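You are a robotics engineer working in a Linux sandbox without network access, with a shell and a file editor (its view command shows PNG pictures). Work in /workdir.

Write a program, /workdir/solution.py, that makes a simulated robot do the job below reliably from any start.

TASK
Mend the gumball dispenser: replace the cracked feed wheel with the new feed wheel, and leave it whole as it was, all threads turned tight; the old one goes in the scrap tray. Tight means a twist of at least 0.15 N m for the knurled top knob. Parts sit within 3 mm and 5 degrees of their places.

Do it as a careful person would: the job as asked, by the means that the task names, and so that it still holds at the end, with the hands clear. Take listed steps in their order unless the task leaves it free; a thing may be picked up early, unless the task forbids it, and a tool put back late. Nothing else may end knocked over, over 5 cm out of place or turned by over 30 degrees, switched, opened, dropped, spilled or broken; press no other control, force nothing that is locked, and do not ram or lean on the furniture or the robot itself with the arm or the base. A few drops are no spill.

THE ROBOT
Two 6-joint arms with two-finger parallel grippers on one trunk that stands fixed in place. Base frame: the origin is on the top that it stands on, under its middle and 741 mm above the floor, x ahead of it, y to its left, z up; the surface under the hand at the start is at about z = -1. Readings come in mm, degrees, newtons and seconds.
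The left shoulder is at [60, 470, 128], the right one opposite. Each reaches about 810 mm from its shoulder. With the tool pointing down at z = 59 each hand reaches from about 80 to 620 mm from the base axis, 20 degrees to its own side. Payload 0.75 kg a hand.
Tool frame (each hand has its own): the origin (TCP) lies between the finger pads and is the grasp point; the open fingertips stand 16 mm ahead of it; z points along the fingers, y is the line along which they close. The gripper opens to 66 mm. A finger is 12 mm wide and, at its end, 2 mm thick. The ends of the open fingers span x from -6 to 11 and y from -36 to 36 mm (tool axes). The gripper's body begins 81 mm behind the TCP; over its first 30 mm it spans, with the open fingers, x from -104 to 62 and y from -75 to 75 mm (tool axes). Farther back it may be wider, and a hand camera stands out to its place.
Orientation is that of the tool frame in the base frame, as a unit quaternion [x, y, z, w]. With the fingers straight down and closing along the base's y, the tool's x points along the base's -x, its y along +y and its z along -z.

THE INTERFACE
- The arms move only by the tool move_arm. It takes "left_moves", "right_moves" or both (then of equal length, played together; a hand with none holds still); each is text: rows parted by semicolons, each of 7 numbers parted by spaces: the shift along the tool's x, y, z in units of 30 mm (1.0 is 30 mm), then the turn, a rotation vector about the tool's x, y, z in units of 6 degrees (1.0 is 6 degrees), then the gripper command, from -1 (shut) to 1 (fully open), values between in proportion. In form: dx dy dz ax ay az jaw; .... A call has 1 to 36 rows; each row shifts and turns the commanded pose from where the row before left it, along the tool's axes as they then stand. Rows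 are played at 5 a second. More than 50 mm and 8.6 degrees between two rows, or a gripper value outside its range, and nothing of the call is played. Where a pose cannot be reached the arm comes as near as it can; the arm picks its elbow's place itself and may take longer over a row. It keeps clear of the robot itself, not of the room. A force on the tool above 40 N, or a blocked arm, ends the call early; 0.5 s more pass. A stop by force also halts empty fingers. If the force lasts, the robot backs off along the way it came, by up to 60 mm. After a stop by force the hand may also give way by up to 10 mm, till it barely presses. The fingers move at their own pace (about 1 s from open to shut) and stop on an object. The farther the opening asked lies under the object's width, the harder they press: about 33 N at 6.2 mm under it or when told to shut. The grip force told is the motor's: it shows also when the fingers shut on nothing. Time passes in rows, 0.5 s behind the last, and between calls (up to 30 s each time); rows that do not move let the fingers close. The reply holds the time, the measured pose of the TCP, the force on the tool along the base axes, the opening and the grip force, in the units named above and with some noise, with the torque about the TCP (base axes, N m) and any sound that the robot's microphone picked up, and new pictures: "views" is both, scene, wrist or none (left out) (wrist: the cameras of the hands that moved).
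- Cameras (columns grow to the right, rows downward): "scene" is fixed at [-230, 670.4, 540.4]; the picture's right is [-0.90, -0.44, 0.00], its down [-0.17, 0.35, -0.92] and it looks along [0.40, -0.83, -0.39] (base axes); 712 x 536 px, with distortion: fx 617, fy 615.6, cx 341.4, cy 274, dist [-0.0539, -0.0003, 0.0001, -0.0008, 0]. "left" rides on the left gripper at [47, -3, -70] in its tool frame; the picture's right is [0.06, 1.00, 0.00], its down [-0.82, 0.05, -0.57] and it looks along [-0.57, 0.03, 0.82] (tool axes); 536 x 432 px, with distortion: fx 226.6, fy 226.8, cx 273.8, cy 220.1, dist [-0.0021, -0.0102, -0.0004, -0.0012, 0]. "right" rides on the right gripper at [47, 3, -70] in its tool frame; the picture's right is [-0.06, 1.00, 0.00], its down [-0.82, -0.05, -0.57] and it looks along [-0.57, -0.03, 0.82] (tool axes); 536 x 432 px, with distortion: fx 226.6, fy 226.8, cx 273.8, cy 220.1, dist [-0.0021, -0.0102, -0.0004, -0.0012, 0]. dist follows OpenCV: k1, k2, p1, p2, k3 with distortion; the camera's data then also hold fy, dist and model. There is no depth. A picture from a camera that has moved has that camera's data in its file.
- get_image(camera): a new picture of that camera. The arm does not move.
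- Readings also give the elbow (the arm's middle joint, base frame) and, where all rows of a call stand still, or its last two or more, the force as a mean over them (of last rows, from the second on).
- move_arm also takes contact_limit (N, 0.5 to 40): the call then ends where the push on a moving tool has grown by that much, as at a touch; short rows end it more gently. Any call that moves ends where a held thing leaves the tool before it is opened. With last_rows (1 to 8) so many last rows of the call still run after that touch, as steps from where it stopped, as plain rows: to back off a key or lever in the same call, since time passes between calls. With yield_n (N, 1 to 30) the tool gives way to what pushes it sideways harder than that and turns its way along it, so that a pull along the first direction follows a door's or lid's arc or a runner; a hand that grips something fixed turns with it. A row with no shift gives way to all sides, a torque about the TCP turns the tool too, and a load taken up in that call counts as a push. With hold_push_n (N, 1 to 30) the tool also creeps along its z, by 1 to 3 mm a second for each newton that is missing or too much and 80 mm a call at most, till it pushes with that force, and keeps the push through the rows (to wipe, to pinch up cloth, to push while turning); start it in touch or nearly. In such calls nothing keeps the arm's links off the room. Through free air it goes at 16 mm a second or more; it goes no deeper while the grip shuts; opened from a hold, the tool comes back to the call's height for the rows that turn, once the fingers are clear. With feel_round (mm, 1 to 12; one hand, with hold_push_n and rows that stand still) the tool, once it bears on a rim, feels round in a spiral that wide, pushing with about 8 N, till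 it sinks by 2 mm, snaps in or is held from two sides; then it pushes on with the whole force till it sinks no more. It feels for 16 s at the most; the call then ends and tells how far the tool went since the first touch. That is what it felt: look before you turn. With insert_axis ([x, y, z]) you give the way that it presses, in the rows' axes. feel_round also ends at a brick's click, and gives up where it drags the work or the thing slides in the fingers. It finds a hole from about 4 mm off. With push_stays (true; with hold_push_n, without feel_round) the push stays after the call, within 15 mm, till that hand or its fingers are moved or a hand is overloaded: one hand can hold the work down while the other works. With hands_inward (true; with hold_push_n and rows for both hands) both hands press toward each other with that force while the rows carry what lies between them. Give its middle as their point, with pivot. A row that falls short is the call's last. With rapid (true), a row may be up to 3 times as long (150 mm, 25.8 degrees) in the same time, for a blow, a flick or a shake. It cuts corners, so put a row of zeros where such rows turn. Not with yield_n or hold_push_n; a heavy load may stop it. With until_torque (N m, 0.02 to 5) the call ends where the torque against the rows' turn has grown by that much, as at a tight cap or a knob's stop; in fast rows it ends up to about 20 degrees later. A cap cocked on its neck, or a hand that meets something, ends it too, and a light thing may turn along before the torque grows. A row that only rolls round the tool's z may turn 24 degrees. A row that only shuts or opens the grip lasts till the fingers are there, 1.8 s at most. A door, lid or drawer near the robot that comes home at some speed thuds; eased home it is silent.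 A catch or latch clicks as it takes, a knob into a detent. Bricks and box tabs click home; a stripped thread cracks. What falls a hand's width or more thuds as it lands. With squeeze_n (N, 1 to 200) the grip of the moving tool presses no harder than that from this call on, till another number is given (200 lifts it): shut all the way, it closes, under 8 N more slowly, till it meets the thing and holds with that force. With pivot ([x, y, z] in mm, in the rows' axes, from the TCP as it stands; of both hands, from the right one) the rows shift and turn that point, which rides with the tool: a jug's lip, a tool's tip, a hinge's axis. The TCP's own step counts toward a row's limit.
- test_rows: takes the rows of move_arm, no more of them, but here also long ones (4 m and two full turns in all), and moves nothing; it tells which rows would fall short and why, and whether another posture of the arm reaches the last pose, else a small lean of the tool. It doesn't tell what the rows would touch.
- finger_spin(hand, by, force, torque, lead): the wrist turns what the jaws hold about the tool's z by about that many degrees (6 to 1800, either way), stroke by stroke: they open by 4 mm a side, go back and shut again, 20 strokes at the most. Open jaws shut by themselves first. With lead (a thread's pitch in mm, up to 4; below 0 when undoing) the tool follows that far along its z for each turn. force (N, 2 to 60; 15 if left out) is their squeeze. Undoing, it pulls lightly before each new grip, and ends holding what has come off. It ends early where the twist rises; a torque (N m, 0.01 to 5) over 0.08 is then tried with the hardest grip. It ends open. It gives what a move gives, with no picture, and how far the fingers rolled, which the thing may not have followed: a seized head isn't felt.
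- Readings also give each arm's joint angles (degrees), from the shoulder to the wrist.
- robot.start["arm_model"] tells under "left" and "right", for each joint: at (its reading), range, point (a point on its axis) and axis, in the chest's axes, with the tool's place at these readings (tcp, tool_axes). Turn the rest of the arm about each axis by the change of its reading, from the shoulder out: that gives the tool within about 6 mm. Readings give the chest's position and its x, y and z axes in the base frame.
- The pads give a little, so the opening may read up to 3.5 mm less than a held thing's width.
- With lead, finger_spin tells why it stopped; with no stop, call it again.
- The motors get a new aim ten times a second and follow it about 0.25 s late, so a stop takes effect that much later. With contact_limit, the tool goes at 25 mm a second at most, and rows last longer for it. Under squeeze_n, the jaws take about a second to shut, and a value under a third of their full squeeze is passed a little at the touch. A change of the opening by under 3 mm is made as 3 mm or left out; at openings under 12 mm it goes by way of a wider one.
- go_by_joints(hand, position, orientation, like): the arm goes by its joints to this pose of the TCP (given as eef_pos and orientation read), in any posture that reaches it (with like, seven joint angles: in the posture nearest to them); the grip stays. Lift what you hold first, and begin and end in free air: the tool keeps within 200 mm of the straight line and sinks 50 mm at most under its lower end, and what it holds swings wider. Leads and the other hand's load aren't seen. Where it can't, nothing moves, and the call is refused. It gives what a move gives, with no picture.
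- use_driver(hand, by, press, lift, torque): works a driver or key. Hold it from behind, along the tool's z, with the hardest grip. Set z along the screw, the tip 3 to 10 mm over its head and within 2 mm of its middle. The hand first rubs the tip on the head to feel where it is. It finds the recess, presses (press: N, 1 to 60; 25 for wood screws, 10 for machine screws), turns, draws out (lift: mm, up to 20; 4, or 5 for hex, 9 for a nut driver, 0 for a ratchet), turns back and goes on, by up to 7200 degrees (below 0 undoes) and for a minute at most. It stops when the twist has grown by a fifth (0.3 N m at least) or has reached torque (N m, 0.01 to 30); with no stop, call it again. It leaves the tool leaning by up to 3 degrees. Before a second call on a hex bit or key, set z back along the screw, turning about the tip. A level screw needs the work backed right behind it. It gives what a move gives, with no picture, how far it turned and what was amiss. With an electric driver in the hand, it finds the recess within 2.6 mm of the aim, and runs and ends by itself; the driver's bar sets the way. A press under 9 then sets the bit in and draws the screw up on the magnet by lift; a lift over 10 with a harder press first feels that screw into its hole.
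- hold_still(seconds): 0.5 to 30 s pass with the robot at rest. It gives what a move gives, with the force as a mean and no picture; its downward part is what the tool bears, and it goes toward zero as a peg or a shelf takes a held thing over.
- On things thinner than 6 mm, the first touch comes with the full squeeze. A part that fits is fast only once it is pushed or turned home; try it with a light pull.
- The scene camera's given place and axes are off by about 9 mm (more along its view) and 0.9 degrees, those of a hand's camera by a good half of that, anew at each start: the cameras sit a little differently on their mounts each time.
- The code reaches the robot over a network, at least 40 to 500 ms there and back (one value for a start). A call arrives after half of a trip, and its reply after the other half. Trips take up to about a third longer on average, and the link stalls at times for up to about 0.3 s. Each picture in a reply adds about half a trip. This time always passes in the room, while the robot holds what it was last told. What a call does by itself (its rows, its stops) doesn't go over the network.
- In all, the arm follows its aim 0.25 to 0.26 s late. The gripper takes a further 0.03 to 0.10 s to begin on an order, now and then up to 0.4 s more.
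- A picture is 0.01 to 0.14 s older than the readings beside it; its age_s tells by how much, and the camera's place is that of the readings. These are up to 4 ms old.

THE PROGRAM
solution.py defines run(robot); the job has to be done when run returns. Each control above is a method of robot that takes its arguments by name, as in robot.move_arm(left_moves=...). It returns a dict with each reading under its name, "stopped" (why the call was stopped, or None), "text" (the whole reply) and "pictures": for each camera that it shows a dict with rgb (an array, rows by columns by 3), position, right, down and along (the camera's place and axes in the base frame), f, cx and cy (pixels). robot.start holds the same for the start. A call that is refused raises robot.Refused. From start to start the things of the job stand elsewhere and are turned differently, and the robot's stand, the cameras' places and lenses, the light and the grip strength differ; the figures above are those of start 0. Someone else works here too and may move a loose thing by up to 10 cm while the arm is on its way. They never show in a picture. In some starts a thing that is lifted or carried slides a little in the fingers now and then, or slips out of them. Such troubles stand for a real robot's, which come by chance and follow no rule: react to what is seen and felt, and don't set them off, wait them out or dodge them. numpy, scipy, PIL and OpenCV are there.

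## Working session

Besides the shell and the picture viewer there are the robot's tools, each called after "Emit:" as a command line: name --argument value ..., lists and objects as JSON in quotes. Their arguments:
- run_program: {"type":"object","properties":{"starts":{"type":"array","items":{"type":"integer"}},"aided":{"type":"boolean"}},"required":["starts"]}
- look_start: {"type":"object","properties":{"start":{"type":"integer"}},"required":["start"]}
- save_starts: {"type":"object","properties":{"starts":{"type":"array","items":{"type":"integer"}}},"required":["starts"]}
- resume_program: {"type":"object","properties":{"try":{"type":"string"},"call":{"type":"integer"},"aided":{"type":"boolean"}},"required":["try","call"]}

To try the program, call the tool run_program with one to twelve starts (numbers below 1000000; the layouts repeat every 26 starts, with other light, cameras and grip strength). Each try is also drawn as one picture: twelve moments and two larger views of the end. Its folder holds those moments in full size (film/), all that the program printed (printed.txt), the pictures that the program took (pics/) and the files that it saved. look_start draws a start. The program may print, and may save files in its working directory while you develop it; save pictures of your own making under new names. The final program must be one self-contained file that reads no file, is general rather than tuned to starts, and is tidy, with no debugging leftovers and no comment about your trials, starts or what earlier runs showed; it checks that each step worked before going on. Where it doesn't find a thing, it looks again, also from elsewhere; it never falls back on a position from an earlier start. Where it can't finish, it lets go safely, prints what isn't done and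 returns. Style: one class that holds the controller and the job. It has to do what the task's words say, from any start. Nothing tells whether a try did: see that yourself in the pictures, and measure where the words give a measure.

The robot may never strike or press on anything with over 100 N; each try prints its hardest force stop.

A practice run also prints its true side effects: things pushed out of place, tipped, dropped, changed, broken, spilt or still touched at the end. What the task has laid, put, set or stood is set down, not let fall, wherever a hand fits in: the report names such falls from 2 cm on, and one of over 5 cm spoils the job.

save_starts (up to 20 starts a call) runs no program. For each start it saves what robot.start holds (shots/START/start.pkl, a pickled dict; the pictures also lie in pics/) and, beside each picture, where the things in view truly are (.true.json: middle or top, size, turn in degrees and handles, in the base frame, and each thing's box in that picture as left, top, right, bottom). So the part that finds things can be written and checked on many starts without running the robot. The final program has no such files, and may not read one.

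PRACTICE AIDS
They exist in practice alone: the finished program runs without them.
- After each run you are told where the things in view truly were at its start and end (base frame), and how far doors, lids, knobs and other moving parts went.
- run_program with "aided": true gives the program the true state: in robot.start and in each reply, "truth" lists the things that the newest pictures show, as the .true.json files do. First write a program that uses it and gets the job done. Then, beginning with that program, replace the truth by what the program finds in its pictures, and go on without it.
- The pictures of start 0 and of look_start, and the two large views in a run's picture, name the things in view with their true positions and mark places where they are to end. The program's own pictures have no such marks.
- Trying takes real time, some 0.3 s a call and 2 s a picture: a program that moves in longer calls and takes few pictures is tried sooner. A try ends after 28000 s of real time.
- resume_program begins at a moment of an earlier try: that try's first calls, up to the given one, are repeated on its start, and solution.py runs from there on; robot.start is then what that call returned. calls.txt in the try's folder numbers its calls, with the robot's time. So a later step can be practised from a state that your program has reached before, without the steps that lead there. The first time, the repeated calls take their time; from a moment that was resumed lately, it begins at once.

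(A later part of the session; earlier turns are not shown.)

View /tmp/m.png

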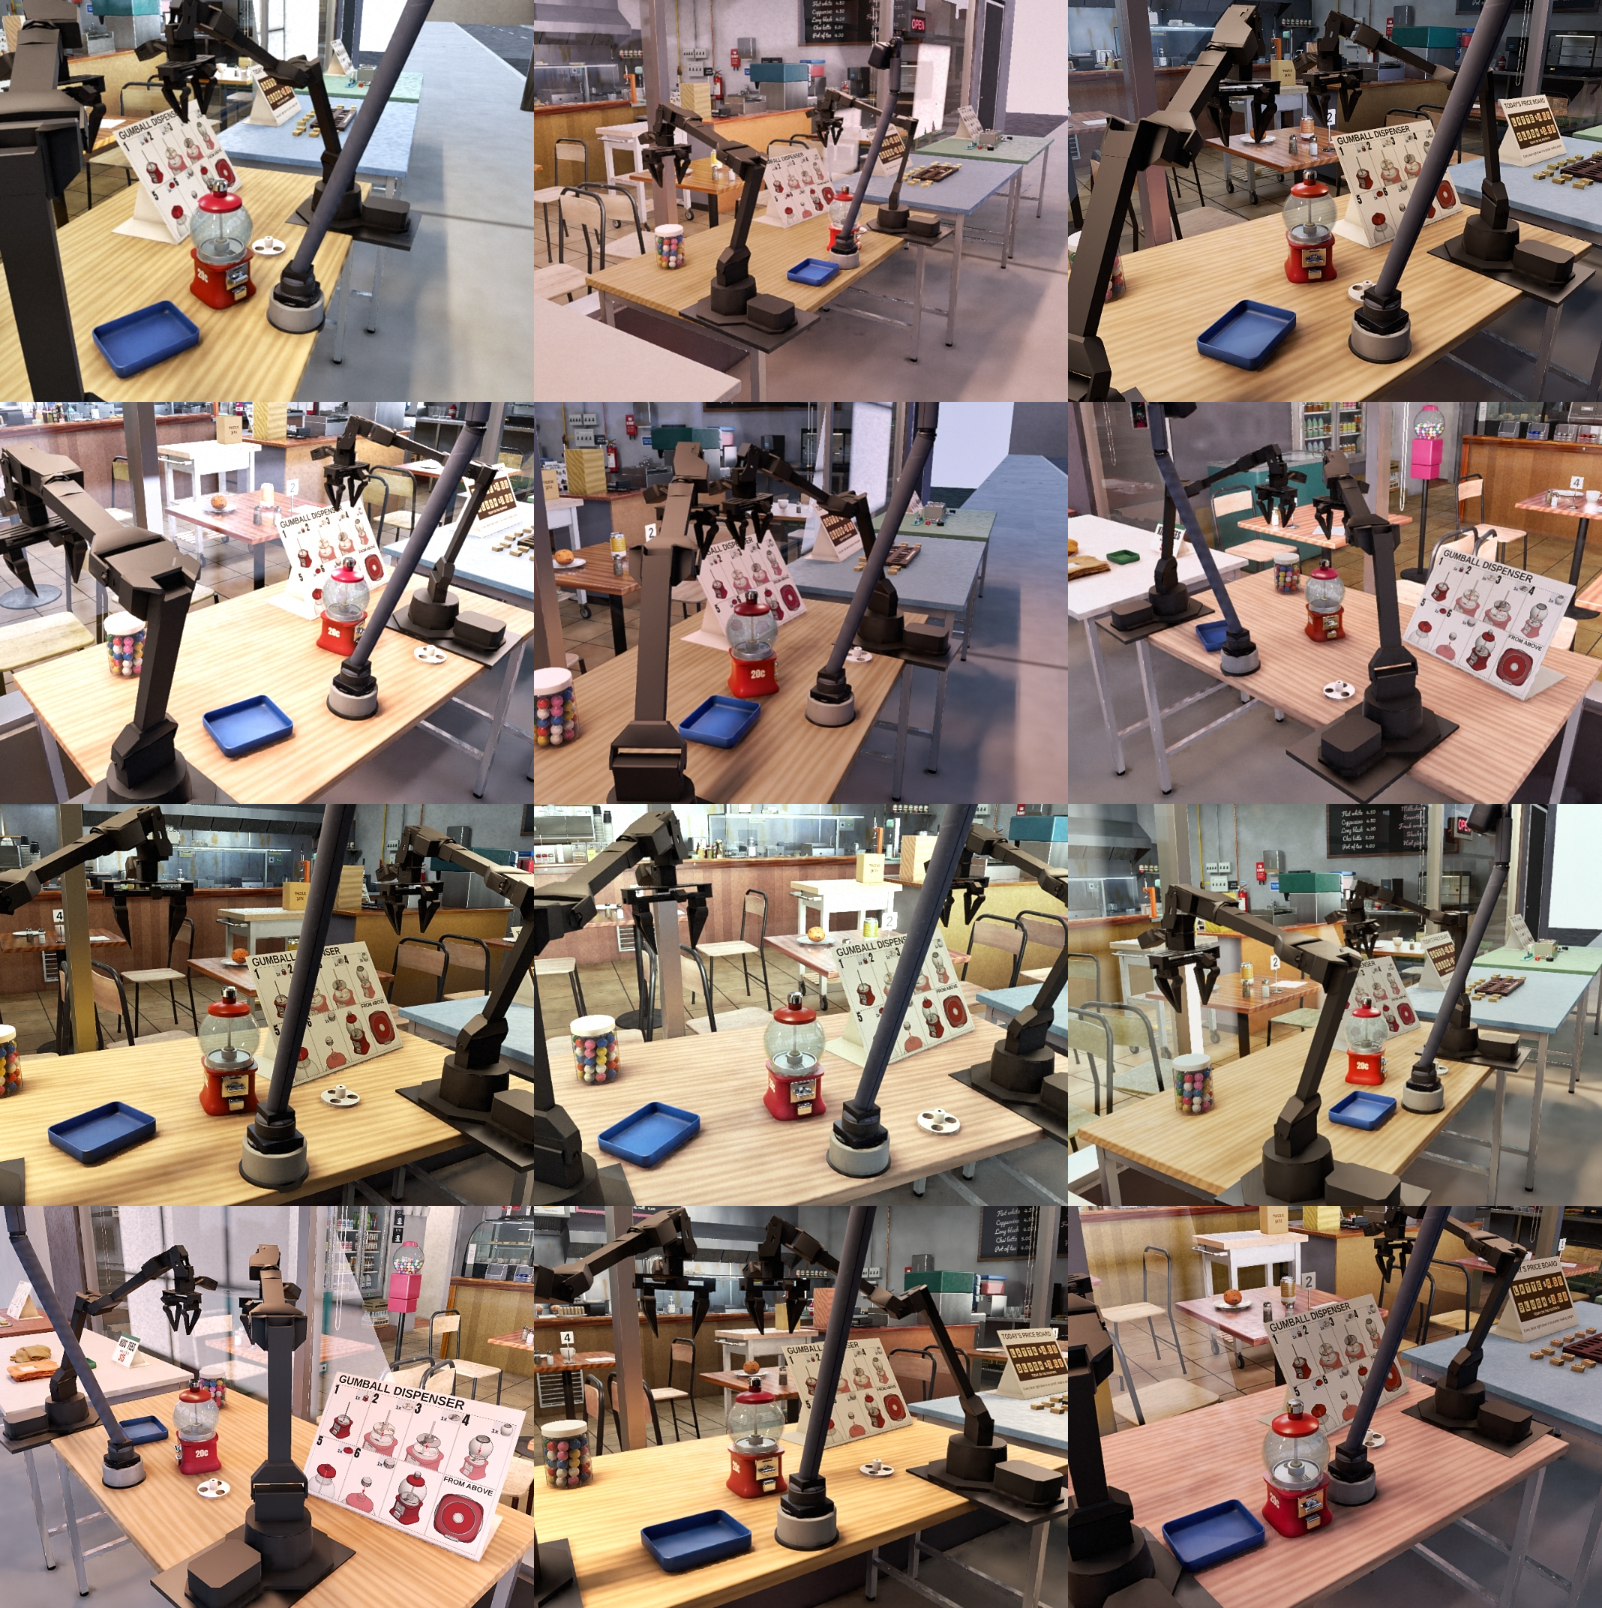

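View /tmp/c.png

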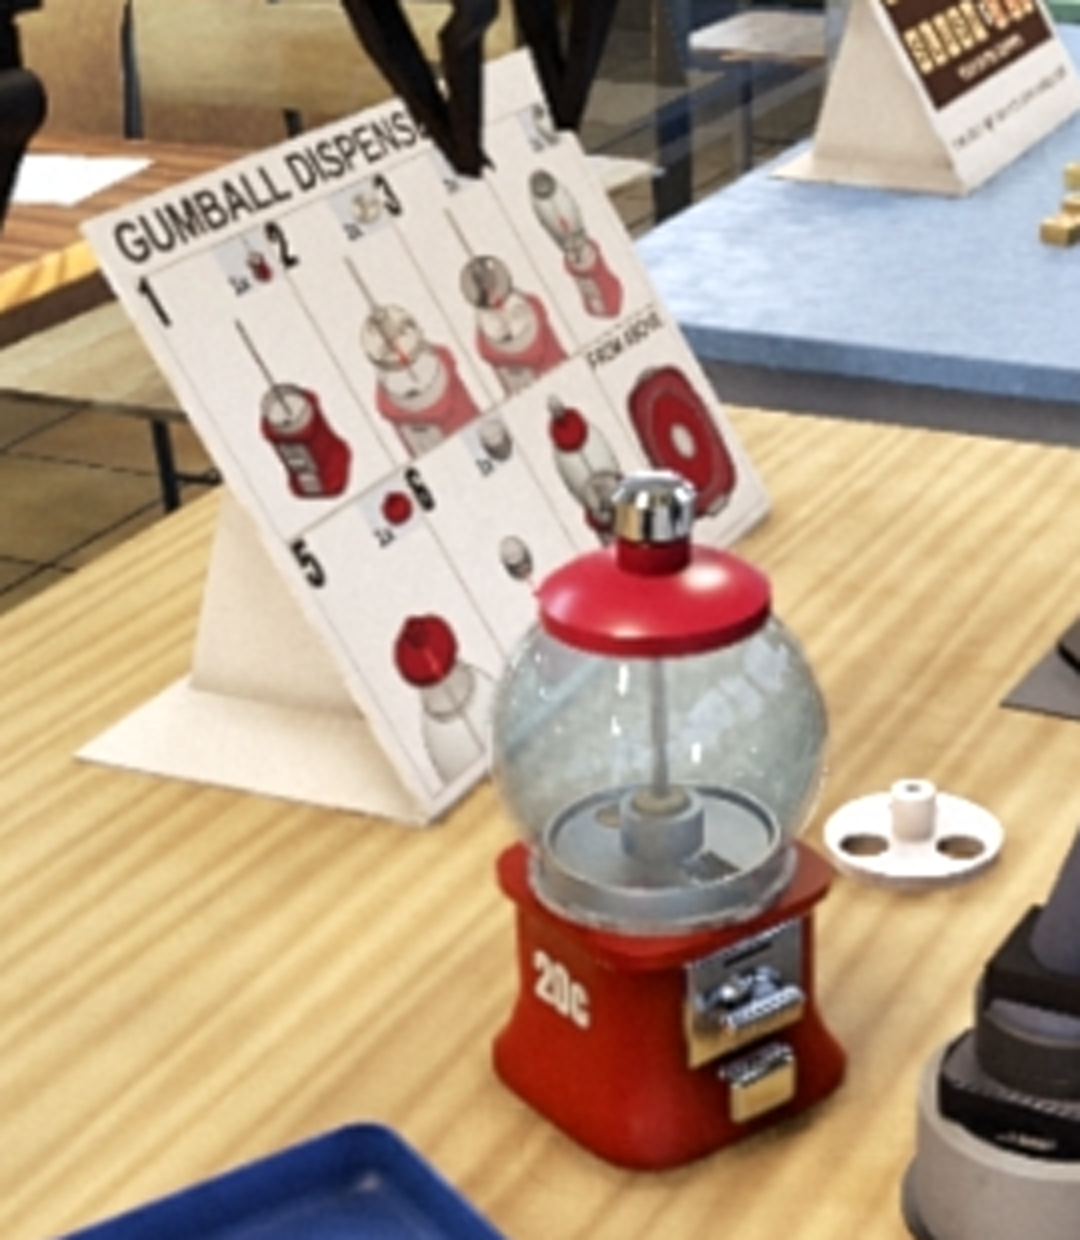

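```bash
mkdir -p /workdir/dev && cd /workdir && cat > dev/base.py <<'E'
import numpy as np, cv2, pickle, time
from scipy.spatial.transform import Rotation as Rot
np.set_printoptions(precision=2, suppress=True, linewidth=160)
SH={'left':np.array([60.,470,128]),'right':np.array([60.,-470,128])}
def ori(az,tilt,roll=0):
    a,t=np.radians([az,tilt])
    z=np.array([np.sin(t)*np.cos(a),np.sin(t)*np.sin(a),-np.cos(t)]); y=np.array([-np.sin(a),np.cos(a),0])
    return np.c_[np.cross(y,z),y,z]@Rot.from_euler('z',roll,degrees=True).as_matrix()
def rv(R): return Rot.from_matrix(R).as_rotvec(degrees=True)
class B:
    def __init__(s,robot):
        s.r=robot; s.last=robot.start; s.log=[]
        s.cmd={h:s.pose(h) for h in SH}; s.jaw={h:(1. if s.last[h+'_width']>60 else (-1. if s.last[h+'_grasp_force']>3 else s.last[h+'_width']/33-1)) for h in SH}
        s.truth={}; s.take(robot.start,'start')
    def pose(s,h): return np.array(s.last[h+'_eef_pos']),Rot.from_quat(s.last[h+'_orientation']).as_matrix()
    def take(s,rep,tag=''):
        if 'left_eef_pos' in rep: s.last=rep
        tr=rep.get('truth')
        if isinstance(tr,dict): tr=tr.get('things')
        for t in tr or []:
            if 'centre' in t: s.truth[t['name']]=t
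        s.log.append(dict(tag=tag,rep=dict(rep),last={k:v for k,v in s.last.items() if k!='pictures'},cmd=dict(s.cmd)))
        return rep
    def rows(s,h,p,R,step=25,astep=6,n=None):
        p0,R0=s.cmd[h]; p=np.array(p,float); w=rv(R0.T@R)
        n=n or max(1,int(np.ceil(max(np.linalg.norm(p-p0)/step,np.linalg.norm(w)/astep))))
        out=[];Rc=R0
        for i in range(n):
            out.append(np.r_[Rc.T@(p-p0)/n/30,w/n/6,s.jaw[h]]); Rc=Rc@Rot.from_rotvec(w/n,degrees=True).as_matrix()
        s.cmd[h]=(p,R); return out
    def play(s,h,rows,tag='',**k):
        for i in range(0,len(rows),36):
            rep=s.take(s.r.move_arm(**{h+'_moves':';'.join(' '.join('%.5f'%v for v in r) for r in rows[i:i+36])},**k),tag)
            if rep['stopped']: break
        s.show(h,tag); return rep
    def show(s,h,tag):
        p,R=s.pose(h); L=s.last
        print('%-10s t=%.1f %s p'%(tag,L['time'],h[0]),p,'err',p-s.cmd[h][0],rv(R@s.cmd[h][1].T),'F',L[h+'_wrist_force'],'w',L[h+'_width'],L[h+'_grasp_force'],L['stopped'] or '')
    def go(s,h,p,R=None,tag='go',step=25,astep=6,**k):
        return s.play(h,s.rows(h,p,s.cmd[h][1] if R is None else R,step,astep),tag,**k)
    def grip(s,h,w,**k):
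        s.jaw[h]=np.clip(w/33-1,-1,1); return s.play(h,[np.r_[np.zeros(6),s.jaw[h]]],'grip',**k)
    def pic(s,c,tag=''):
        return s.take(s.r.get_image(camera=c),'pic '+tag)
    def az(s,h,p): d=np.array(p)[:2]-SH[h][:2]; return np.degrees(np.arctan2(d[1],d[0]))
    def save(s): pickle.dump(s.log,open('log.pkl','wb'))
E
cat > dev/e1.py <<'E'
def run(robot):
    b=B(robot)
    try:
        print(robot.start.get('truth'))
        D=np.array(b.truth['globe lid']['centre']); h='right'
        r=b.go(h,[250,-330,300],ori(0,20)); print(r['text'], r.keys())
        for i in range(3): b.go(h,b.cmd[h][0],tag='zero')
        r=b.pic(h); print(r['text'], r.keys())
        b.go(h,[290,-250,270],ori(0,45)); b.pic(h)
        b.go(h,[290,-420,270],ori(0,45)); b.pic(h)
        W=np.array(b.truth['new feed wheel']['centre'])
        a=b.az(h,W); b.go(h,W+[0,0,150],ori(a,0)); b.pic(h)
        b.go(h,W+[0,0,55],ori(a,0)); b.pic(h)
        b.go(h,W+[0,0,280],ori(a,0))
        a=b.az(h,D); u=np.array([np.cos(np.radians(a)),np.sin(np.radians(a)),0])
        b.go('left',[300,400,300],ori(0,0))
        b.go(h,D+[0,0,90]-u*30,ori(a,0)); b.pic(h); b.pic('scene')
        b.go(h,D+[0,0,60]-u*70,ori(a,30)); b.pic(h)
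        b.go(h,D+[0,0,10]-u*90,ori(a,50)); b.pic(h); b.pic('scene')
        b.go(h,D+[0,0,-60]-u*100,ori(a,50)); b.pic(h)
        for w in (40,20,0,66):
            b.grip(h,w); b.pic(h)
        p=b.cmd[h][0]
        for k in range(3):
            for d in (1,2,3,4,6,4,3,2,1,0,-1,-2,0):
                b.go(h,p-np.eye(3)[k]*d,tag='s%d %d'%(k,-d))
    finally: b.save()
E
cat dev/base.py dev/e1.py > solution.py
```

```text
(no output)
```

Emit:
run_program --starts '[0]' --aided true

```text
start 0: the program ran to its end; ended at 61 s after 72 calls; force stops 0; side effects: none; picture: runs/003_start0/film.png
truly, at the start (base frame, mm): red machine base middle [160.0, -12.0, 113.0], turned -114.0 degrees; new feed wheel middle [148.0, -211.0, 14.0], turned 23.0 degrees; brush plate middle [162.0, -13.0, 104.0], turned -114.0 degrees; gumball globe middle [162.0, -13.0, 141.0], turned -114.0 degrees; globe lid middle [162.0, -13.0, 204.0], turned -114.0 degrees; knurled top knob middle [162.0, -13.0, 227.0], turned -114.0 degrees; cracked feed wheel middle [162.0, -13.0, 102.0], turned -114.0 degrees; scrap tray top [202.0, 183.0, 3.0], turned -27.0 degrees; scrap tray middle [202.0, 183.0, 13.0], turned -117.0 degrees; gumball refill jar middle [481.0, 355.0, 64.0], turned -85.0 degrees; leaflet middle [464.0, -333.0, 131.0], turned -85.0 degrees
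truly, at the end (base frame, mm): red machine base middle [160.0, -12.0, 113.0], turned -114.0 degrees; new feed wheel middle [148.0, -211.0, 14.0], turned 23.0 degrees; brush plate middle [162.0, -13.0, 104.0], turned -114.0 degrees; gumball globe middle [162.0, -13.0, 141.0], turned -114.0 degrees; globe lid middle [162.0, -13.0, 204.0], turned -114.0 degrees; knurled top knob middle [162.0, -13.0, 227.0], turned -114.0 degrees; cracked feed wheel middle [162.0, -13.0, 102.0], turned -114.0 degrees; scrap tray top [202.0, 183.0, 3.0], turned -27.0 degrees; gumball refill jar middle [481.0, 355.0, 64.0], turned -85.0 degrees; scrap tray middle [202.0, 183.0, 13.0], turned -117.0 degrees; leaflet middle [464.0, -333.0, 131.0], turned -85.0 degrees
 142.9] err [-0.22 -0.   -1.1 ] [-0.13 -0.15  0.06] F [0.7, 4.5, -1.2] w 65.9 0.0 
s1 -3      t=45.8 r p [ 140.1 -114.7  142.8] err [-0.12 -1.1  -1.2 ] [-0.09 -0.12 -0.02] F [0.5, 2.7, -1.2] w 65.9 0.1 
s1 -2      t=46.5 r p [ 140.2 -114.7  142.8] err [-0.02 -2.1  -1.2 ] [-0.09 -0.12 -0.02] F [0.4, -0.9, -0.9] w 65.9 0.1 
s1 -1      t=47.3 r p [ 140.4 -114.8  142.8] err [ 0.18 -3.2  -1.2 ] [-0.12 -0.08 -0.09] F [0.7, -2.8, -0.8] w 65.9 0.1 
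s1 0       t=48.2 r p [ 140.2 -114.7  142.9] err [-0.02 -4.1  -1.1 ] [-0.17 -0.18 -0.06] F [-0.4, -5.7, -1.1] w 65.9 0.1 
s1 1       t=48.9 r p [ 140.1 -113.3  144.3] err [-0.12 -3.7   0.3 ] [ 0.05 -0.13 -0.02] F [-0.6, -6.6, -1.2] w 65.9 0.2 
s1 2       t=49.7 r p [ 140.4 -112.7  145.1] err [ 0.18 -4.1   1.1 ] [ 0.16 -0.18 -0.13] F [-0.9, -6.6, -0.3] w 65.9 0.1 
s1 0       t=50.6 r p [ 140.  -112.5  145.1] err [-0.22 -1.9   1.1 ] [ 0.15 -0.25  0.02] F [-0.8, -2.7, -0.2] w 65.9 0.0 
s2 -1      t=51.3 r p [ 140.2 -112.5  145.1] err [-0.02 -1.9   2.1 ] [ 0.23 -0.19  0.06] F [0.8, -2.8, 1.4] w 65.9 0.0 
s2 -2      t=52.1 r p [ 140.6 -111.8  145.4] err [ 0.38 -1.2   3.4 ] [ 0.33 -0.24 -0.05] F [-0.1, -0.2, 3.4] w 65.9 0.0 
s2 -3      t=52.9 r p [ 140.4 -111.5  145.6] err [ 0.18 -0.9   4.6 ] [ 0.47 -0.32  0.1 ] F [0.1, 0.5, 4.0] w 65.9 0.0 
s2 -4      t=53.6 r p [ 141.  -111.3  146.1] err [ 0.78 -0.7   6.1 ] [ 0.69 -0.28 -0.06] F [0.7, 0.8, 4.2] w 65.9 0.0 
s2 -6      t=54.4 r p [ 141.3 -111.2  144.7] err [ 1.08 -0.6   6.7 ] [ 0.76 -0.36 -0.09] F [0.4, -0.3, 5.0] w 65.9 0.1 
s2 -4      t=55.2 r p [ 140.8 -111.2  144.7] err [ 0.58 -0.6   4.7 ] [ 0.76 -0.36 -0.09] F [0.9, 1.3, 2.2] w 65.9 0.0 
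s2 -3      t=55.9 r p [ 140.6 -111.3  144.7] err [ 0.38 -0.7   3.7 ] [ 0.76 -0.36 -0.09] F [-0.7, -0.6, 0.1] w 65.9 0.0 
s2 -2      t=56.7 r p [ 140.1 -112.   143.6] err [-0.12 -1.4   1.6 ] [ 0.51 -0.29  0.02] F [-0.3, -1.6, -0.8] w 65.9 0.0 
s2 -1      t=57.5 r p [ 139.3 -112.7  142.9] err [-0.92 -2.1  -0.1 ] [ 0.05 -0.2   0.13] F [0.3, 0.2, -2.4] w 65.9 0.0 
s2 0       t=58.2 r p [ 139.7 -112.9  142.7] err [-0.52 -2.3  -1.3 ] [-0.03 -0.2  -0.05] F [1.4, -0.5, -2.7] w 65.9 0.1 
s2 1       t=59.0 r p [ 139.6 -113.4  142.3] err [-0.62 -2.8  -2.7 ] [-0.12 -0.08 -0.09] F [0.9, -2.8, -4.7] w 65.9 0.0 
s2 2       t=59.8 r p [ 139.2 -113.5  142.2] err [-1.02 -2.9  -3.8 ] [-0.31 -0.09 -0.01] F [-1.6, -1.4, -5.7] w 65.9 0.1 
s2 0       t=60.5 r p [ 139.3 -113.5  142.2] err [-0.92 -2.9  -1.8 ] [-0.28 -0.13  0.05] F [-1.0, -2.6, -1.3] w 65.9 0.1
```

```bash
cd /workdir && ls runs/003_start0 runs/003_start0/pics && tail -n +2 runs/003_start0/printed.txt | cut -c1-330 | head -100; head -8 runs/003_start0/calls.txt | cut -c1-200
```

```text
runs/003_start0:
calls.txt
film
film.png
log.pkl
pics
printed.txt
solution.py

runs/003_start0/pics:
000_left.json
000_left.png
000_right.json
000_right.png
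000_scene.json
000_scene.png
005_right.json
005_right.png
008_right.json
008_right.png
010_right.json
010_right.png
013_right.json
013_right.png
015_right.json
015_right.png
020_right.json
020_right.png
021_scene.json
021_scene.png
023_right.json
023_right.png
025_right.json
025_right.png
026_scene.json
026_scene.png
028_right.json
028_right.png
030_right.json
030_right.png
032_right.json
032_right.png
034_right.json
034_right.png
037_right.json
037_right.png
go         t=2.6 r p [ 249.  -330.   301.5] err [-1.   0.   1.5] [0.34 0.55 0.06] F [3.0, 4.4, 6.2] w 65.9 0.1 
time: 2.6
left_eef_pos: [296.9, 194.0, 336.0]
left_orientation: [0.0, 1.0, 0.006, -0.002]
left_wrist_force: [1.2, -1.1, 2.7]
left_torque: [0.06, 0.07, -0.05]
left_width: 65.9
left_grasp_force: 0.0
left_joint angles: [49.5, 5.7, 0.0, 61.8, -0.3, 113.2, 49.3]
left_elbow: [118.0, 402.0, 421.0]
right_eef_pos: [249.0, -330.0, 301.5]
right_orientation: [0.0, 0.986, 0.003, 0.169]
right_wrist_force: [3.0, 4.4, 6.2]
right_torque: [-0.1, 0.21, -0.05]
right_width: 65.9
right_grasp_force: 0.1
right_joint angles: [48.6, -31.3, 0.0, 106.9, -14.2, 91.1, 46.6]
right_elbow: [-9.1, -549.0, 415.1]
right joints allow a turn about the tool's z of: [120.0, -220.0]
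chest position: [0.1, 0.1, 128.2]
chest axes: [[1.0, 0.0, 0.0], [0.0, 1.0, 0.0], [0.0, 0.0, 1.0]] dict_keys(['stopped', 'text', 'time', 'left_eef_pos', 'left_orientation', 'left_wrist_force', 'left_torque', 'left_width', 'left_grasp_force', 'left_joint angles', 'left_elbow', 'right_eef_pos', 'right_orientation', 'right_wrist_force', 'right_torque', 'right_width'
zero       t=3.3 r p [ 249.  -330.4  301.1] err [-1.  -0.4  1.1] [0.23 0.55 0.04] F [2.9, 5.1, 5.8] w 65.9 0.0 
zero       t=4.1 r p [ 249.  -330.4  301.1] err [-1.  -0.4  1.1] [0.23 0.55 0.04] F [2.3, 4.4, 5.6] w 65.9 0.0 
zero       t=4.9 r p [ 249.  -330.4  301.1] err [-1.  -0.4  1.1] [0.23 0.55 0.04] F [3.1, 4.8, 5.7] w 65.9 0.0 
taken dict_keys(['stopped', 'text', 'taken', 'truth', 'pictures'])
go         t=6.7 r p [ 286.8 -253.3  275.1] err [-3.2 -3.3  5.1] [ 1.2   0.33 -0.5 ] F [-0.2, 0.2, 4.5] w 65.9 0.1 
go         t=8.8 r p [ 290.2 -419.5  270. ] err [0.2 0.5 0. ] [0.47 0.59 0.07] F [1.4, 2.9, 4.2] w 65.9 0.1 
go         t=12.4 r p [ 149.1 -213.6  165.7] err [ 1.1 -2.6  1.7] [ 0.59 -0.43 -0.45] F [-1.9, -5.7, -4.0] w 65.9 0.0 
go         t=13.9 r p [ 148.6 -209.7   75.6] err [0.6 1.3 6.6] [ 0.91 -0.48 -0.04] F [-0.2, 1.2, 3.9] w 65.9 0.0 
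go         t=16.3 r p [ 147.7 -212.6  288.6] err [-0.3 -1.6 -5.4] [-0.09 -0.07 -0.2 ] F [-1.4, -2.5, -5.0] w 65.9 0.1 
go         t=18.7 l p [302.4 399.2 297.8] err [ 2.4 -0.8 -2.2] [-0.23  0.57 -0.23] F [6.8, -2.5, 5.7] w 65.9 0.2 
go         t=20.6 r p [155.2 -46.3 296.2] err [-0.26 -4.02  2.2 ] [ 0.38 -0.29 -0.49] F [-2.8, -10.8, -8.6] w 65.9 0.0 
go         t=22.4 r p [146.7 -79.4 259.3] err [-0.05  1.92 -4.7 ] [-1.14  0.16 -0.1 ] F [1.9, 7.0, 4.3] w 65.9 0.0 
go         t=23.8 r p [141.5 -99.8 210.5] err [-0.89  1.04 -3.5 ] [-1.09 -0.19 -0.2 ] F [1.5, 6.9, 1.8] w 65.9 0.1 
go         t=25.2 r p [ 141.4 -110.7  150.4] err [ 1.18 -0.1   6.4 ] [ 0.68 -0.42 -0.12] F [-0.1, 0.3, 4.1] w 65.9 0.0 
grip       t=26.4 r p [ 141.4 -111.4  148.7] err [ 1.18 -0.8   4.7 ] [ 0.6  -0.49 -0.16] F [0.4, 0.2, 4.3] w 40.0 0.0 
grip       t=27.5 r p [ 140.9 -111.2  148.8] err [ 0.68 -0.6   4.8 ] [ 0.8  -0.33 -0.17] F [0.3, 0.6, 4.3] w 20.0 0.0 
grip       t=28.7 r p [ 140.  -110.9  149. ] err [-0.22 -0.3   5.  ] [ 0.7  -0.52  0.29] F [-0.3, 1.4, 4.1] w 0.0 26.3 
grip       t=30.4 r p [ 140.3 -111.1  148.8] err [ 0.08 -0.5   4.8 ] [ 0.75 -0.43  0.06] F [-0.8, 1.3, 5.5] w 65.9 0.0 
s0 -1      t=31.2 r p [ 140.4 -111.1  148.8] err [ 1.18 -0.5   4.8 ] [ 0.76 -0.36 -0.09] F [0.0, 0.5, 5.0] w 65.9 0.1 
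s0 -2      t=32.0 r p [ 139.4 -111.   148.9] err [ 1.18 -0.4   4.9 ] [ 0.62 -0.27 -0.24] F [0.2, -0.6, 2.6] w 65.9 0.0 
s0 -3      t=32.8 r p [ 138.6 -110.9  149. ] err [ 1.38 -0.3   5.  ] [ 0.62 -0.27 -0.24] F [0.4, 0.8, 3.0] w 65.9 0.0 
s0 -4      t=33.5 r p [ 137.5 -110.7  148.9] err [ 1.28 -0.1   4.9 ] [ 0.62 -0.27 -0.24] F [0.3, 0.5, 2.8] w 65.9 0.1 
s0 -6      t=34.3 r p [ 134.9 -110.1  148.9] err [0.68 0.5  4.9 ] [ 0.62 -0.27 -0.24] F [0.3, 1.1, 2.7] w 65.9 0.1 
s0 -4      t=35.0 r p [ 134.8 -110.2  148.7] err [-1.42  0.4   4.7 ] [ 0.6  -0.41  0.05] F [-0.8, 0.2, 2.5] w 65.9 0.0 
s0 -3      t=35.8 r p [ 136.7 -110.4  148.3] err [-0.52  0.2   4.3 ] [ 0.6  -0.41  0.05] F [-0.5, 1.5, 2.7] w 65.9 0.0 
s0 -2      t=36.6 r p [ 137.9 -110.8  148.4] err [-0.32 -0.2   4.4 ] [ 0.6  -0.41  0.05] F [-0.7, 0.1, 2.9] w 65.9 0.0 
s0 -1      t=37.4 r p [ 138.2 -110.8  148.4] err [-1.02 -0.2   4.4 ] [ 0.65 -0.31  0.03] F [-1.6, -0.5, 3.1] w 65.9 0.0 
s0 0       t=38.1 r p [ 139.7 -111.1  148.7] err [-0.52 -0.5   4.7 ] [ 0.65 -0.31  0.03] F [-2.2, -1.6, 0.0] w 65.9 0.0 
s0 1       t=38.9 r p [ 140.8 -111.3  148.4] err [-0.42 -0.7   4.4 ] [ 0.65 -0.38  0.17] F [-1.0, -4.1, -0.2] w 65.9 0.2 
s0 2       t=39.6 r p [ 140.9 -111.3  148.4] err [-1.32 -0.7   4.4 ] [ 0.62 -0.26  0.12] F [0.0, -2.7, 1.1] w 65.9 0.0 
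s0 0       t=40.4 r p [ 141.  -111.4  147.6] err [ 0.78 -0.8   3.6 ] [ 0.58 -0.3  -0.16] F [0.0, -1.1, 2.7] w 65.9 0.0 
s1 -1      t=41.2 r p [ 140.9 -111.4  147.6] err [0.68 0.2  3.6 ] [ 0.55 -0.26 -0.06] F [0.9, 1.5, 2.9] w 65.9 0.0 
s1 -2      t=42.0 r p [ 140.6 -111.4  147.6] err [0.38 1.2  3.6 ] [ 0.57 -0.37 -0.01] F [0.6, 3.0, 1.7] w 65.9 0.0 
s1 -3      t=42.7 r p [ 140.3 -112.5  146. ] err [0.08 1.1  2.  ] [ 0.23 -0.19  0.06] F [1.0, 4.9, 0.7] w 65.9 0.0 
s1 -4      t=43.5 r p [ 140.1 -112.9  145.3] err [-0.12  1.7   1.3 ] [ 0.23 -0.19  0.06] F [1.2, 5.4, 1.1] w 65.9 0.1 
s1 -6      t=44.2 r p [ 140.  -114.6  142.9] err [-0.22  2.   -1.1 ] [-0.16 -0.1   0.15] F [2.3, 8.0, -0.9] w 65.9 0.2 
s1 -4      t=45.0 r p [ 140.  -114.6  142.9] err [-0.22 -0.   -1.1 ] [-0.13 -0.15  0.06] F [0.7, 4.5, -1.2] w 65.9 0.0 
s1 -3      t=45.8 r p [ 140.1 -114.7  142.8] err [-0.12 -1.1  -1.2 ] [-0.09 -0.12 -0.02] F [0.5, 2.7, -1.2] w 65.9 0.1 
s1 -2      t=46.5 r p [ 140.2 -114.7  142.8] err [-0.02 -2.1  -1.2 ] [-0.09 -0.12 -0.02] F [0.4, -0.9, -0.9] w 65.9 0.1 
s1 -1      t=47.3 r p [ 140.4 -114.8  142.8] err [ 0.18 -3.2  -1.2 ] [-0.12 -0.08 -0.09] F [0.7, -2.8, -0.8] w 65.9 0.1 
s1 0       t=48.2 r p [ 140.2 -114.7  142.9] err [-0.02 -4.1  -1.1 ] [-0.17 -0.18 -0.06] F [-0.4, -5.7, -1.1] w 65.9 0.1 
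s1 1       t=48.9 r p [ 140.1 -113.3  144.3] err [-0.12 -3.7   0.3 ] [ 0.05 -0.13 -0.02] F [-0.6, -6.6, -1.2] w 65.9 0.2 
s1 2       t=49.7 r p [ 140.4 -112.7  145.1] err [ 0.18 -4.1   1.1 ] [ 0.16 -0.18 -0.13] F [-0.9, -6.6, -0.3] w 65.9 0.1 
s1 0       t=50.6 r p [ 140.  -112.5  145.1] err [-0.22 -1.9   1.1 ] [ 0.15 -0.25  0.02] F [-0.8, -2.7, -0.2] w 65.9 0.0 
s2 -1      t=51.3 r p [ 140.2 -112.5  145.1] err [-0.02 -1.9   2.1 ] [ 0.23 -0.19  0.06] F [0.8, -2.8, 1.4] w 65.9 0.0 
s2 -2      t=52.1 r p [ 140.6 -111.8  145.4] err [ 0.38 -1.2   3.4 ] [ 0.33 -0.24 -0.05] F [-0.1, -0.2, 3.4] w 65.9 0.0 
s2 -3      t=52.9 r p [ 140.4 -111.5  145.6] err [ 0.18 -0.9   4.6 ] [ 0.47 -0.32  0.1 ] F [0.1, 0.5, 4.0] w 65.9 0.0 
s2 -4      t=53.6 r p [ 141.  -111.3  146.1] err [ 0.78 -0.7   6.1 ] [ 0.69 -0.28 -0.06] F [0.7, 0.8, 4.2] w 65.9 0.0 
s2 -6      t=54.4 r p [ 141.3 -111.2  144.7] err [ 1.08 -0.6   6.7 ] [ 0.76 -0.36 -0.09] F [0.4, -0.3, 5.0] w 65.9 0.1 
s2 -4      t=55.2 r p [ 140.8 -111.2  144.7] err [ 0.58 -0.6   4.7 ] [ 0.76 -0.36 -0.09] F [0.9, 1.3, 2.2] w 65.9 0.0 
s2 -3      t=55.9 r p [ 140.6 -111.3  144.7] err [ 0.38 -0.7   3.7 ] [ 0.76 -0.36 -0.09] F [-0.7, -0.6, 0.1] w 65.9 0.0 
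s2 -2      t=56.7 r p [ 140.1 -112.   143.6] err [-0.12 -1.4   1.6 ] [ 0.51 -0.29  0.02] F [-0.3, -1.6, -0.8] w 65.9 0.0 
s2 -1      t=57.5 r p [ 139.3 -112.7  142.9] err [-0.92 -2.1  -0.1 ] [ 0.05 -0.2   0.13] F [0.3, 0.2, -2.4] w 65.9 0.0 
s2 0       t=58.2 r p [ 139.7 -112.9  142.7] err [-0.52 -2.3  -1.3 ] [-0.03 -0.2  -0.05] F [1.4, -0.5, -2.7] w 65.9 0.1 
s2 1       t=59.0 r p [ 139.6 -113.4  142.3] err [-0.62 -2.8  -2.7 ] [-0.12 -0.08 -0.09] F [0.9, -2.8, -4.7] w 65.9 0.0 
s2 2       t=59.8 r p [ 139.2 -113.5  142.2] err [-1.02 -2.9  -3.8 ] [-0.31 -0.09 -0.01] F [-1.6, -1.4, -5.7] w 65.9 0.1 
s2 0       t=60.5 r p [ 139.3 -113.5  142.2] err [-0.92 -2.9  -1.8 ] [-0.28 -0.13  0.05] F [-1.0, -2.6, -1.3] w 65.9 0.1 
1 2.6 s move_arm
2 3.3 s move_arm
3 4.1 s move_arm
4 4.9 s move_arm
5 4.9 s get_image
6 6.7 s move_arm
7 6.8 s get_image
8 8.8 s move_arm
```

```bash
cd /workdir && cat > dev/mont.py <<'E'
import sys,cv2,numpy as np,glob
# usage: mont.py run cols scale names...   (name may end with :x0,y0,x1,y1)
run=glob.glob('/workdir/runs/%03d_*'%int(sys.argv[1]))[0]; cols=int(sys.argv[2]); sc=float(sys.argv[3]); ims=[]
for n in sys.argv[4:]:
    n,*c=n.split(':')
    f=sorted(glob.glob(run+'/pics/%03d_%s*.png'%(int(n.rstrip('lrs')),n.lstrip('0123456789'))))[0]; im=cv2.imread(f)
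    if c: x0,y0,x1,y1=map(int,c[0].split(',')); im=im[y0:y1,x0:x1]
    if 'scene' not in f: im=im[::-1,::-1]
    im=cv2.resize(im,None,fx=sc,fy=sc,interpolation=cv2.INTER_CUBIC if sc>1 else cv2.INTER_AREA)
    cv2.putText(im,n,(4,16),0,.55,(0,255,0),2); ims.append(im)
H=max(i.shape[0] for i in ims);W=max(i.shape[1] for i in ims)
ims=[cv2.copyMakeBorder(i,0,H-i.shape[0],0,W-i.shape[1],0) for i in ims]
while len(ims)%cols: ims.append(ims[0]*0)
cv2.imwrite('/tmp/m.png',np.vstack([np.hstack(ims[i:i+cols]) for i in range(0,len(ims),cols)]))
E
python3 dev/mont.py 3 3 1 8 13 15 20 23 25 28 32 34; cp /tmp/m.png /tmp/a.png; python3 dev/mont.py 3 2 1 21 26
```

```text
(no output)
```

View /tmp/a.png

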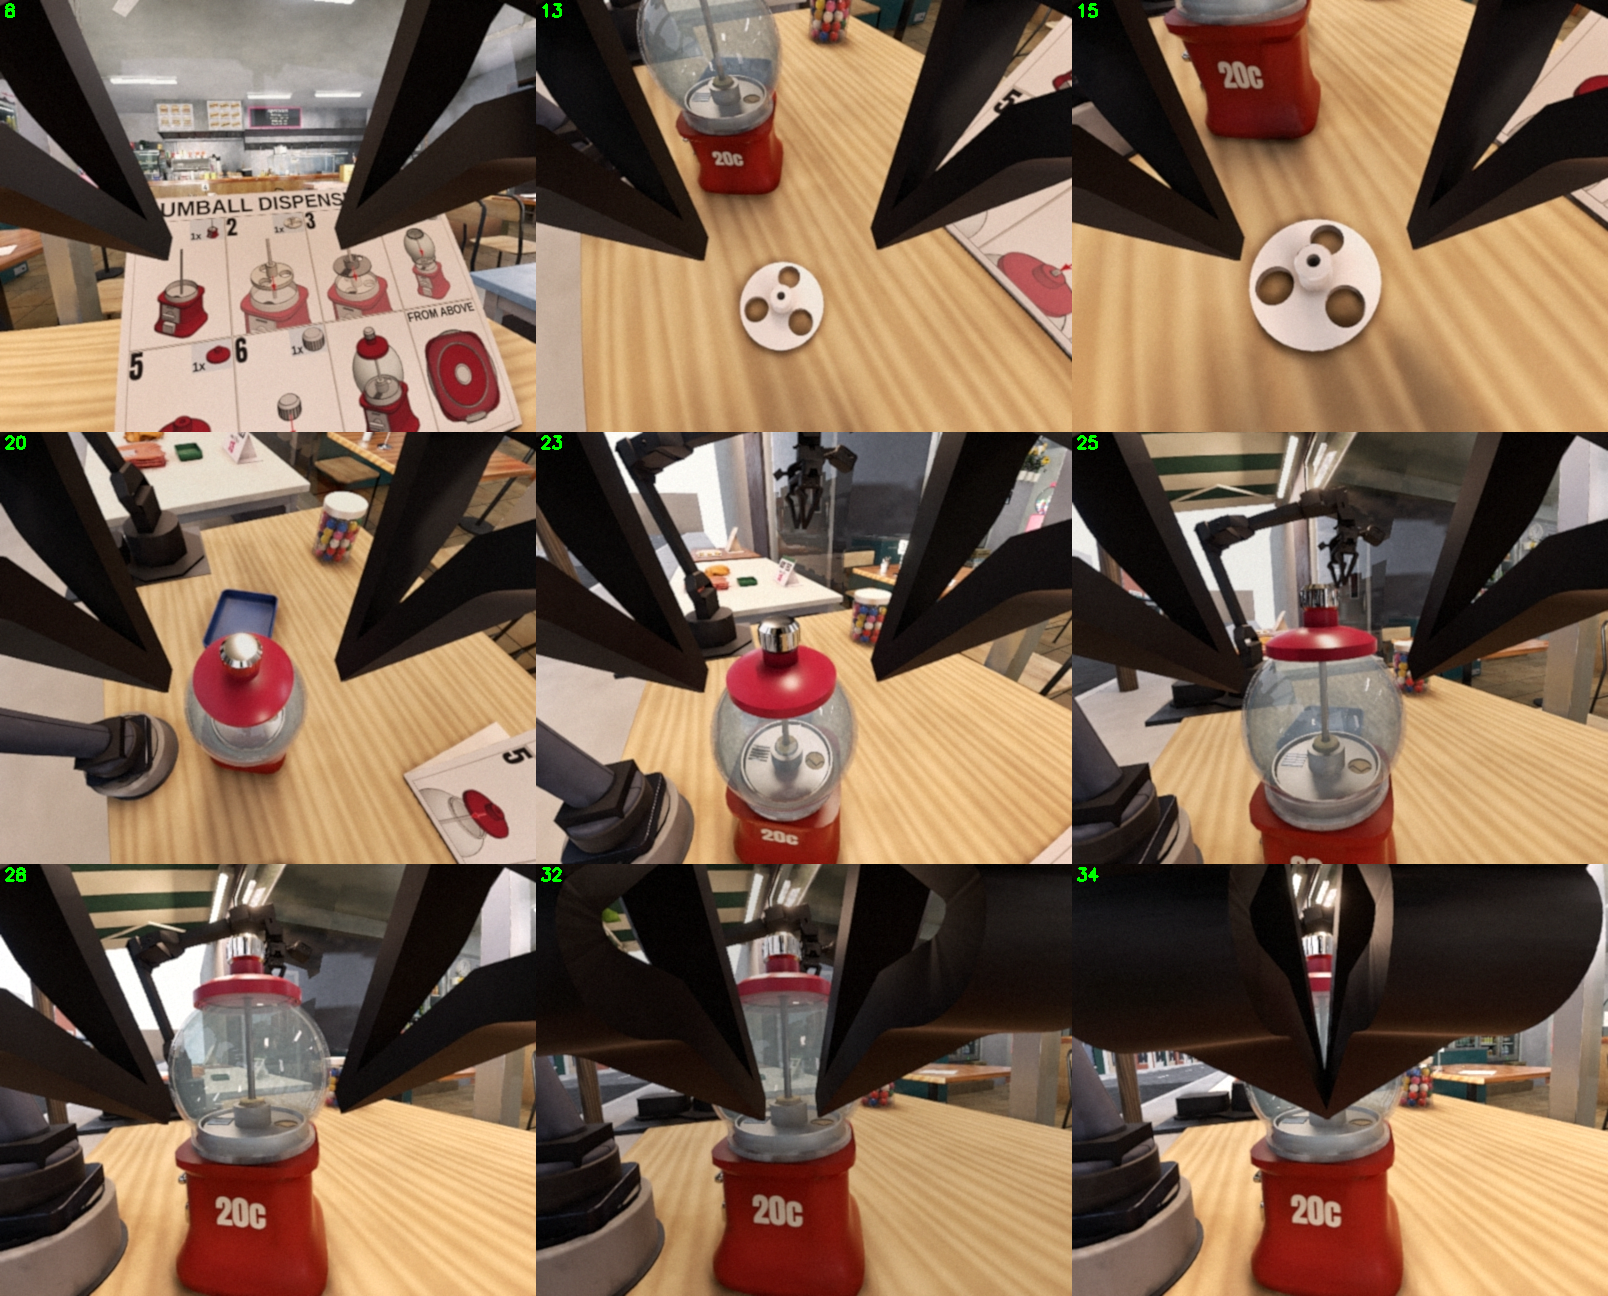

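View /tmp/m.png

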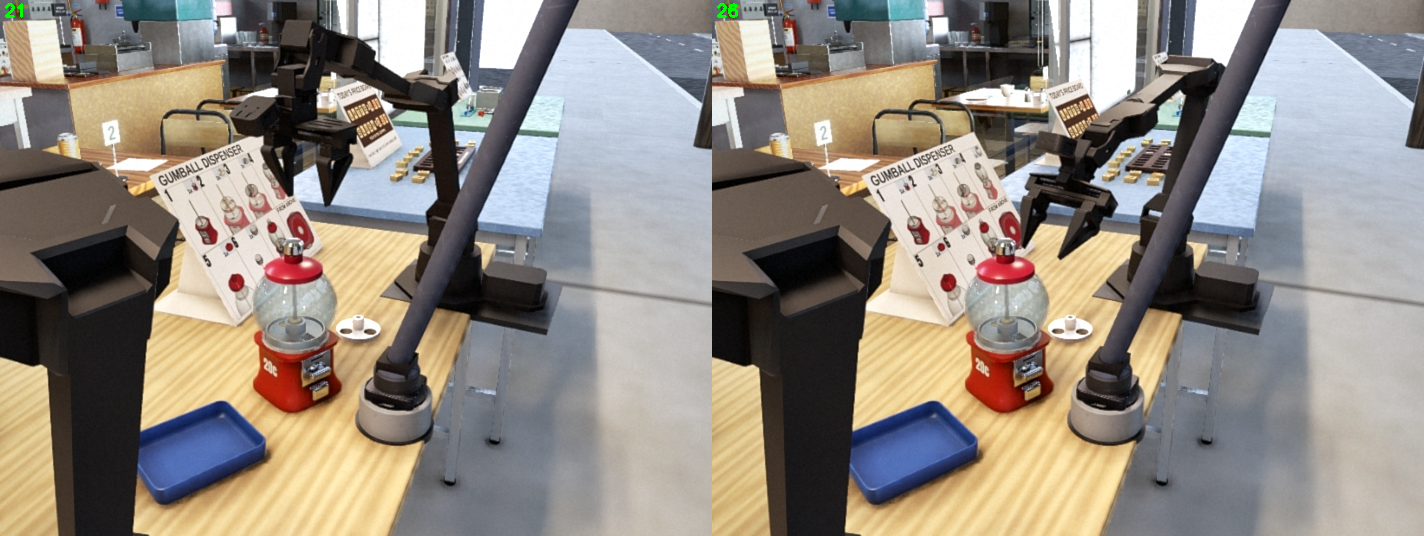

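```bash
cd /workdir && python3 dev/mont.py 3 3 4 23:220,40,355,260 25:215,30,350,290 28:220,120,355,380; cp /tmp/m.png /tmp/a.png; python3 dev/mont.py 3 1 3.5 8:10,0,430,240
```

```text
(no output)
```

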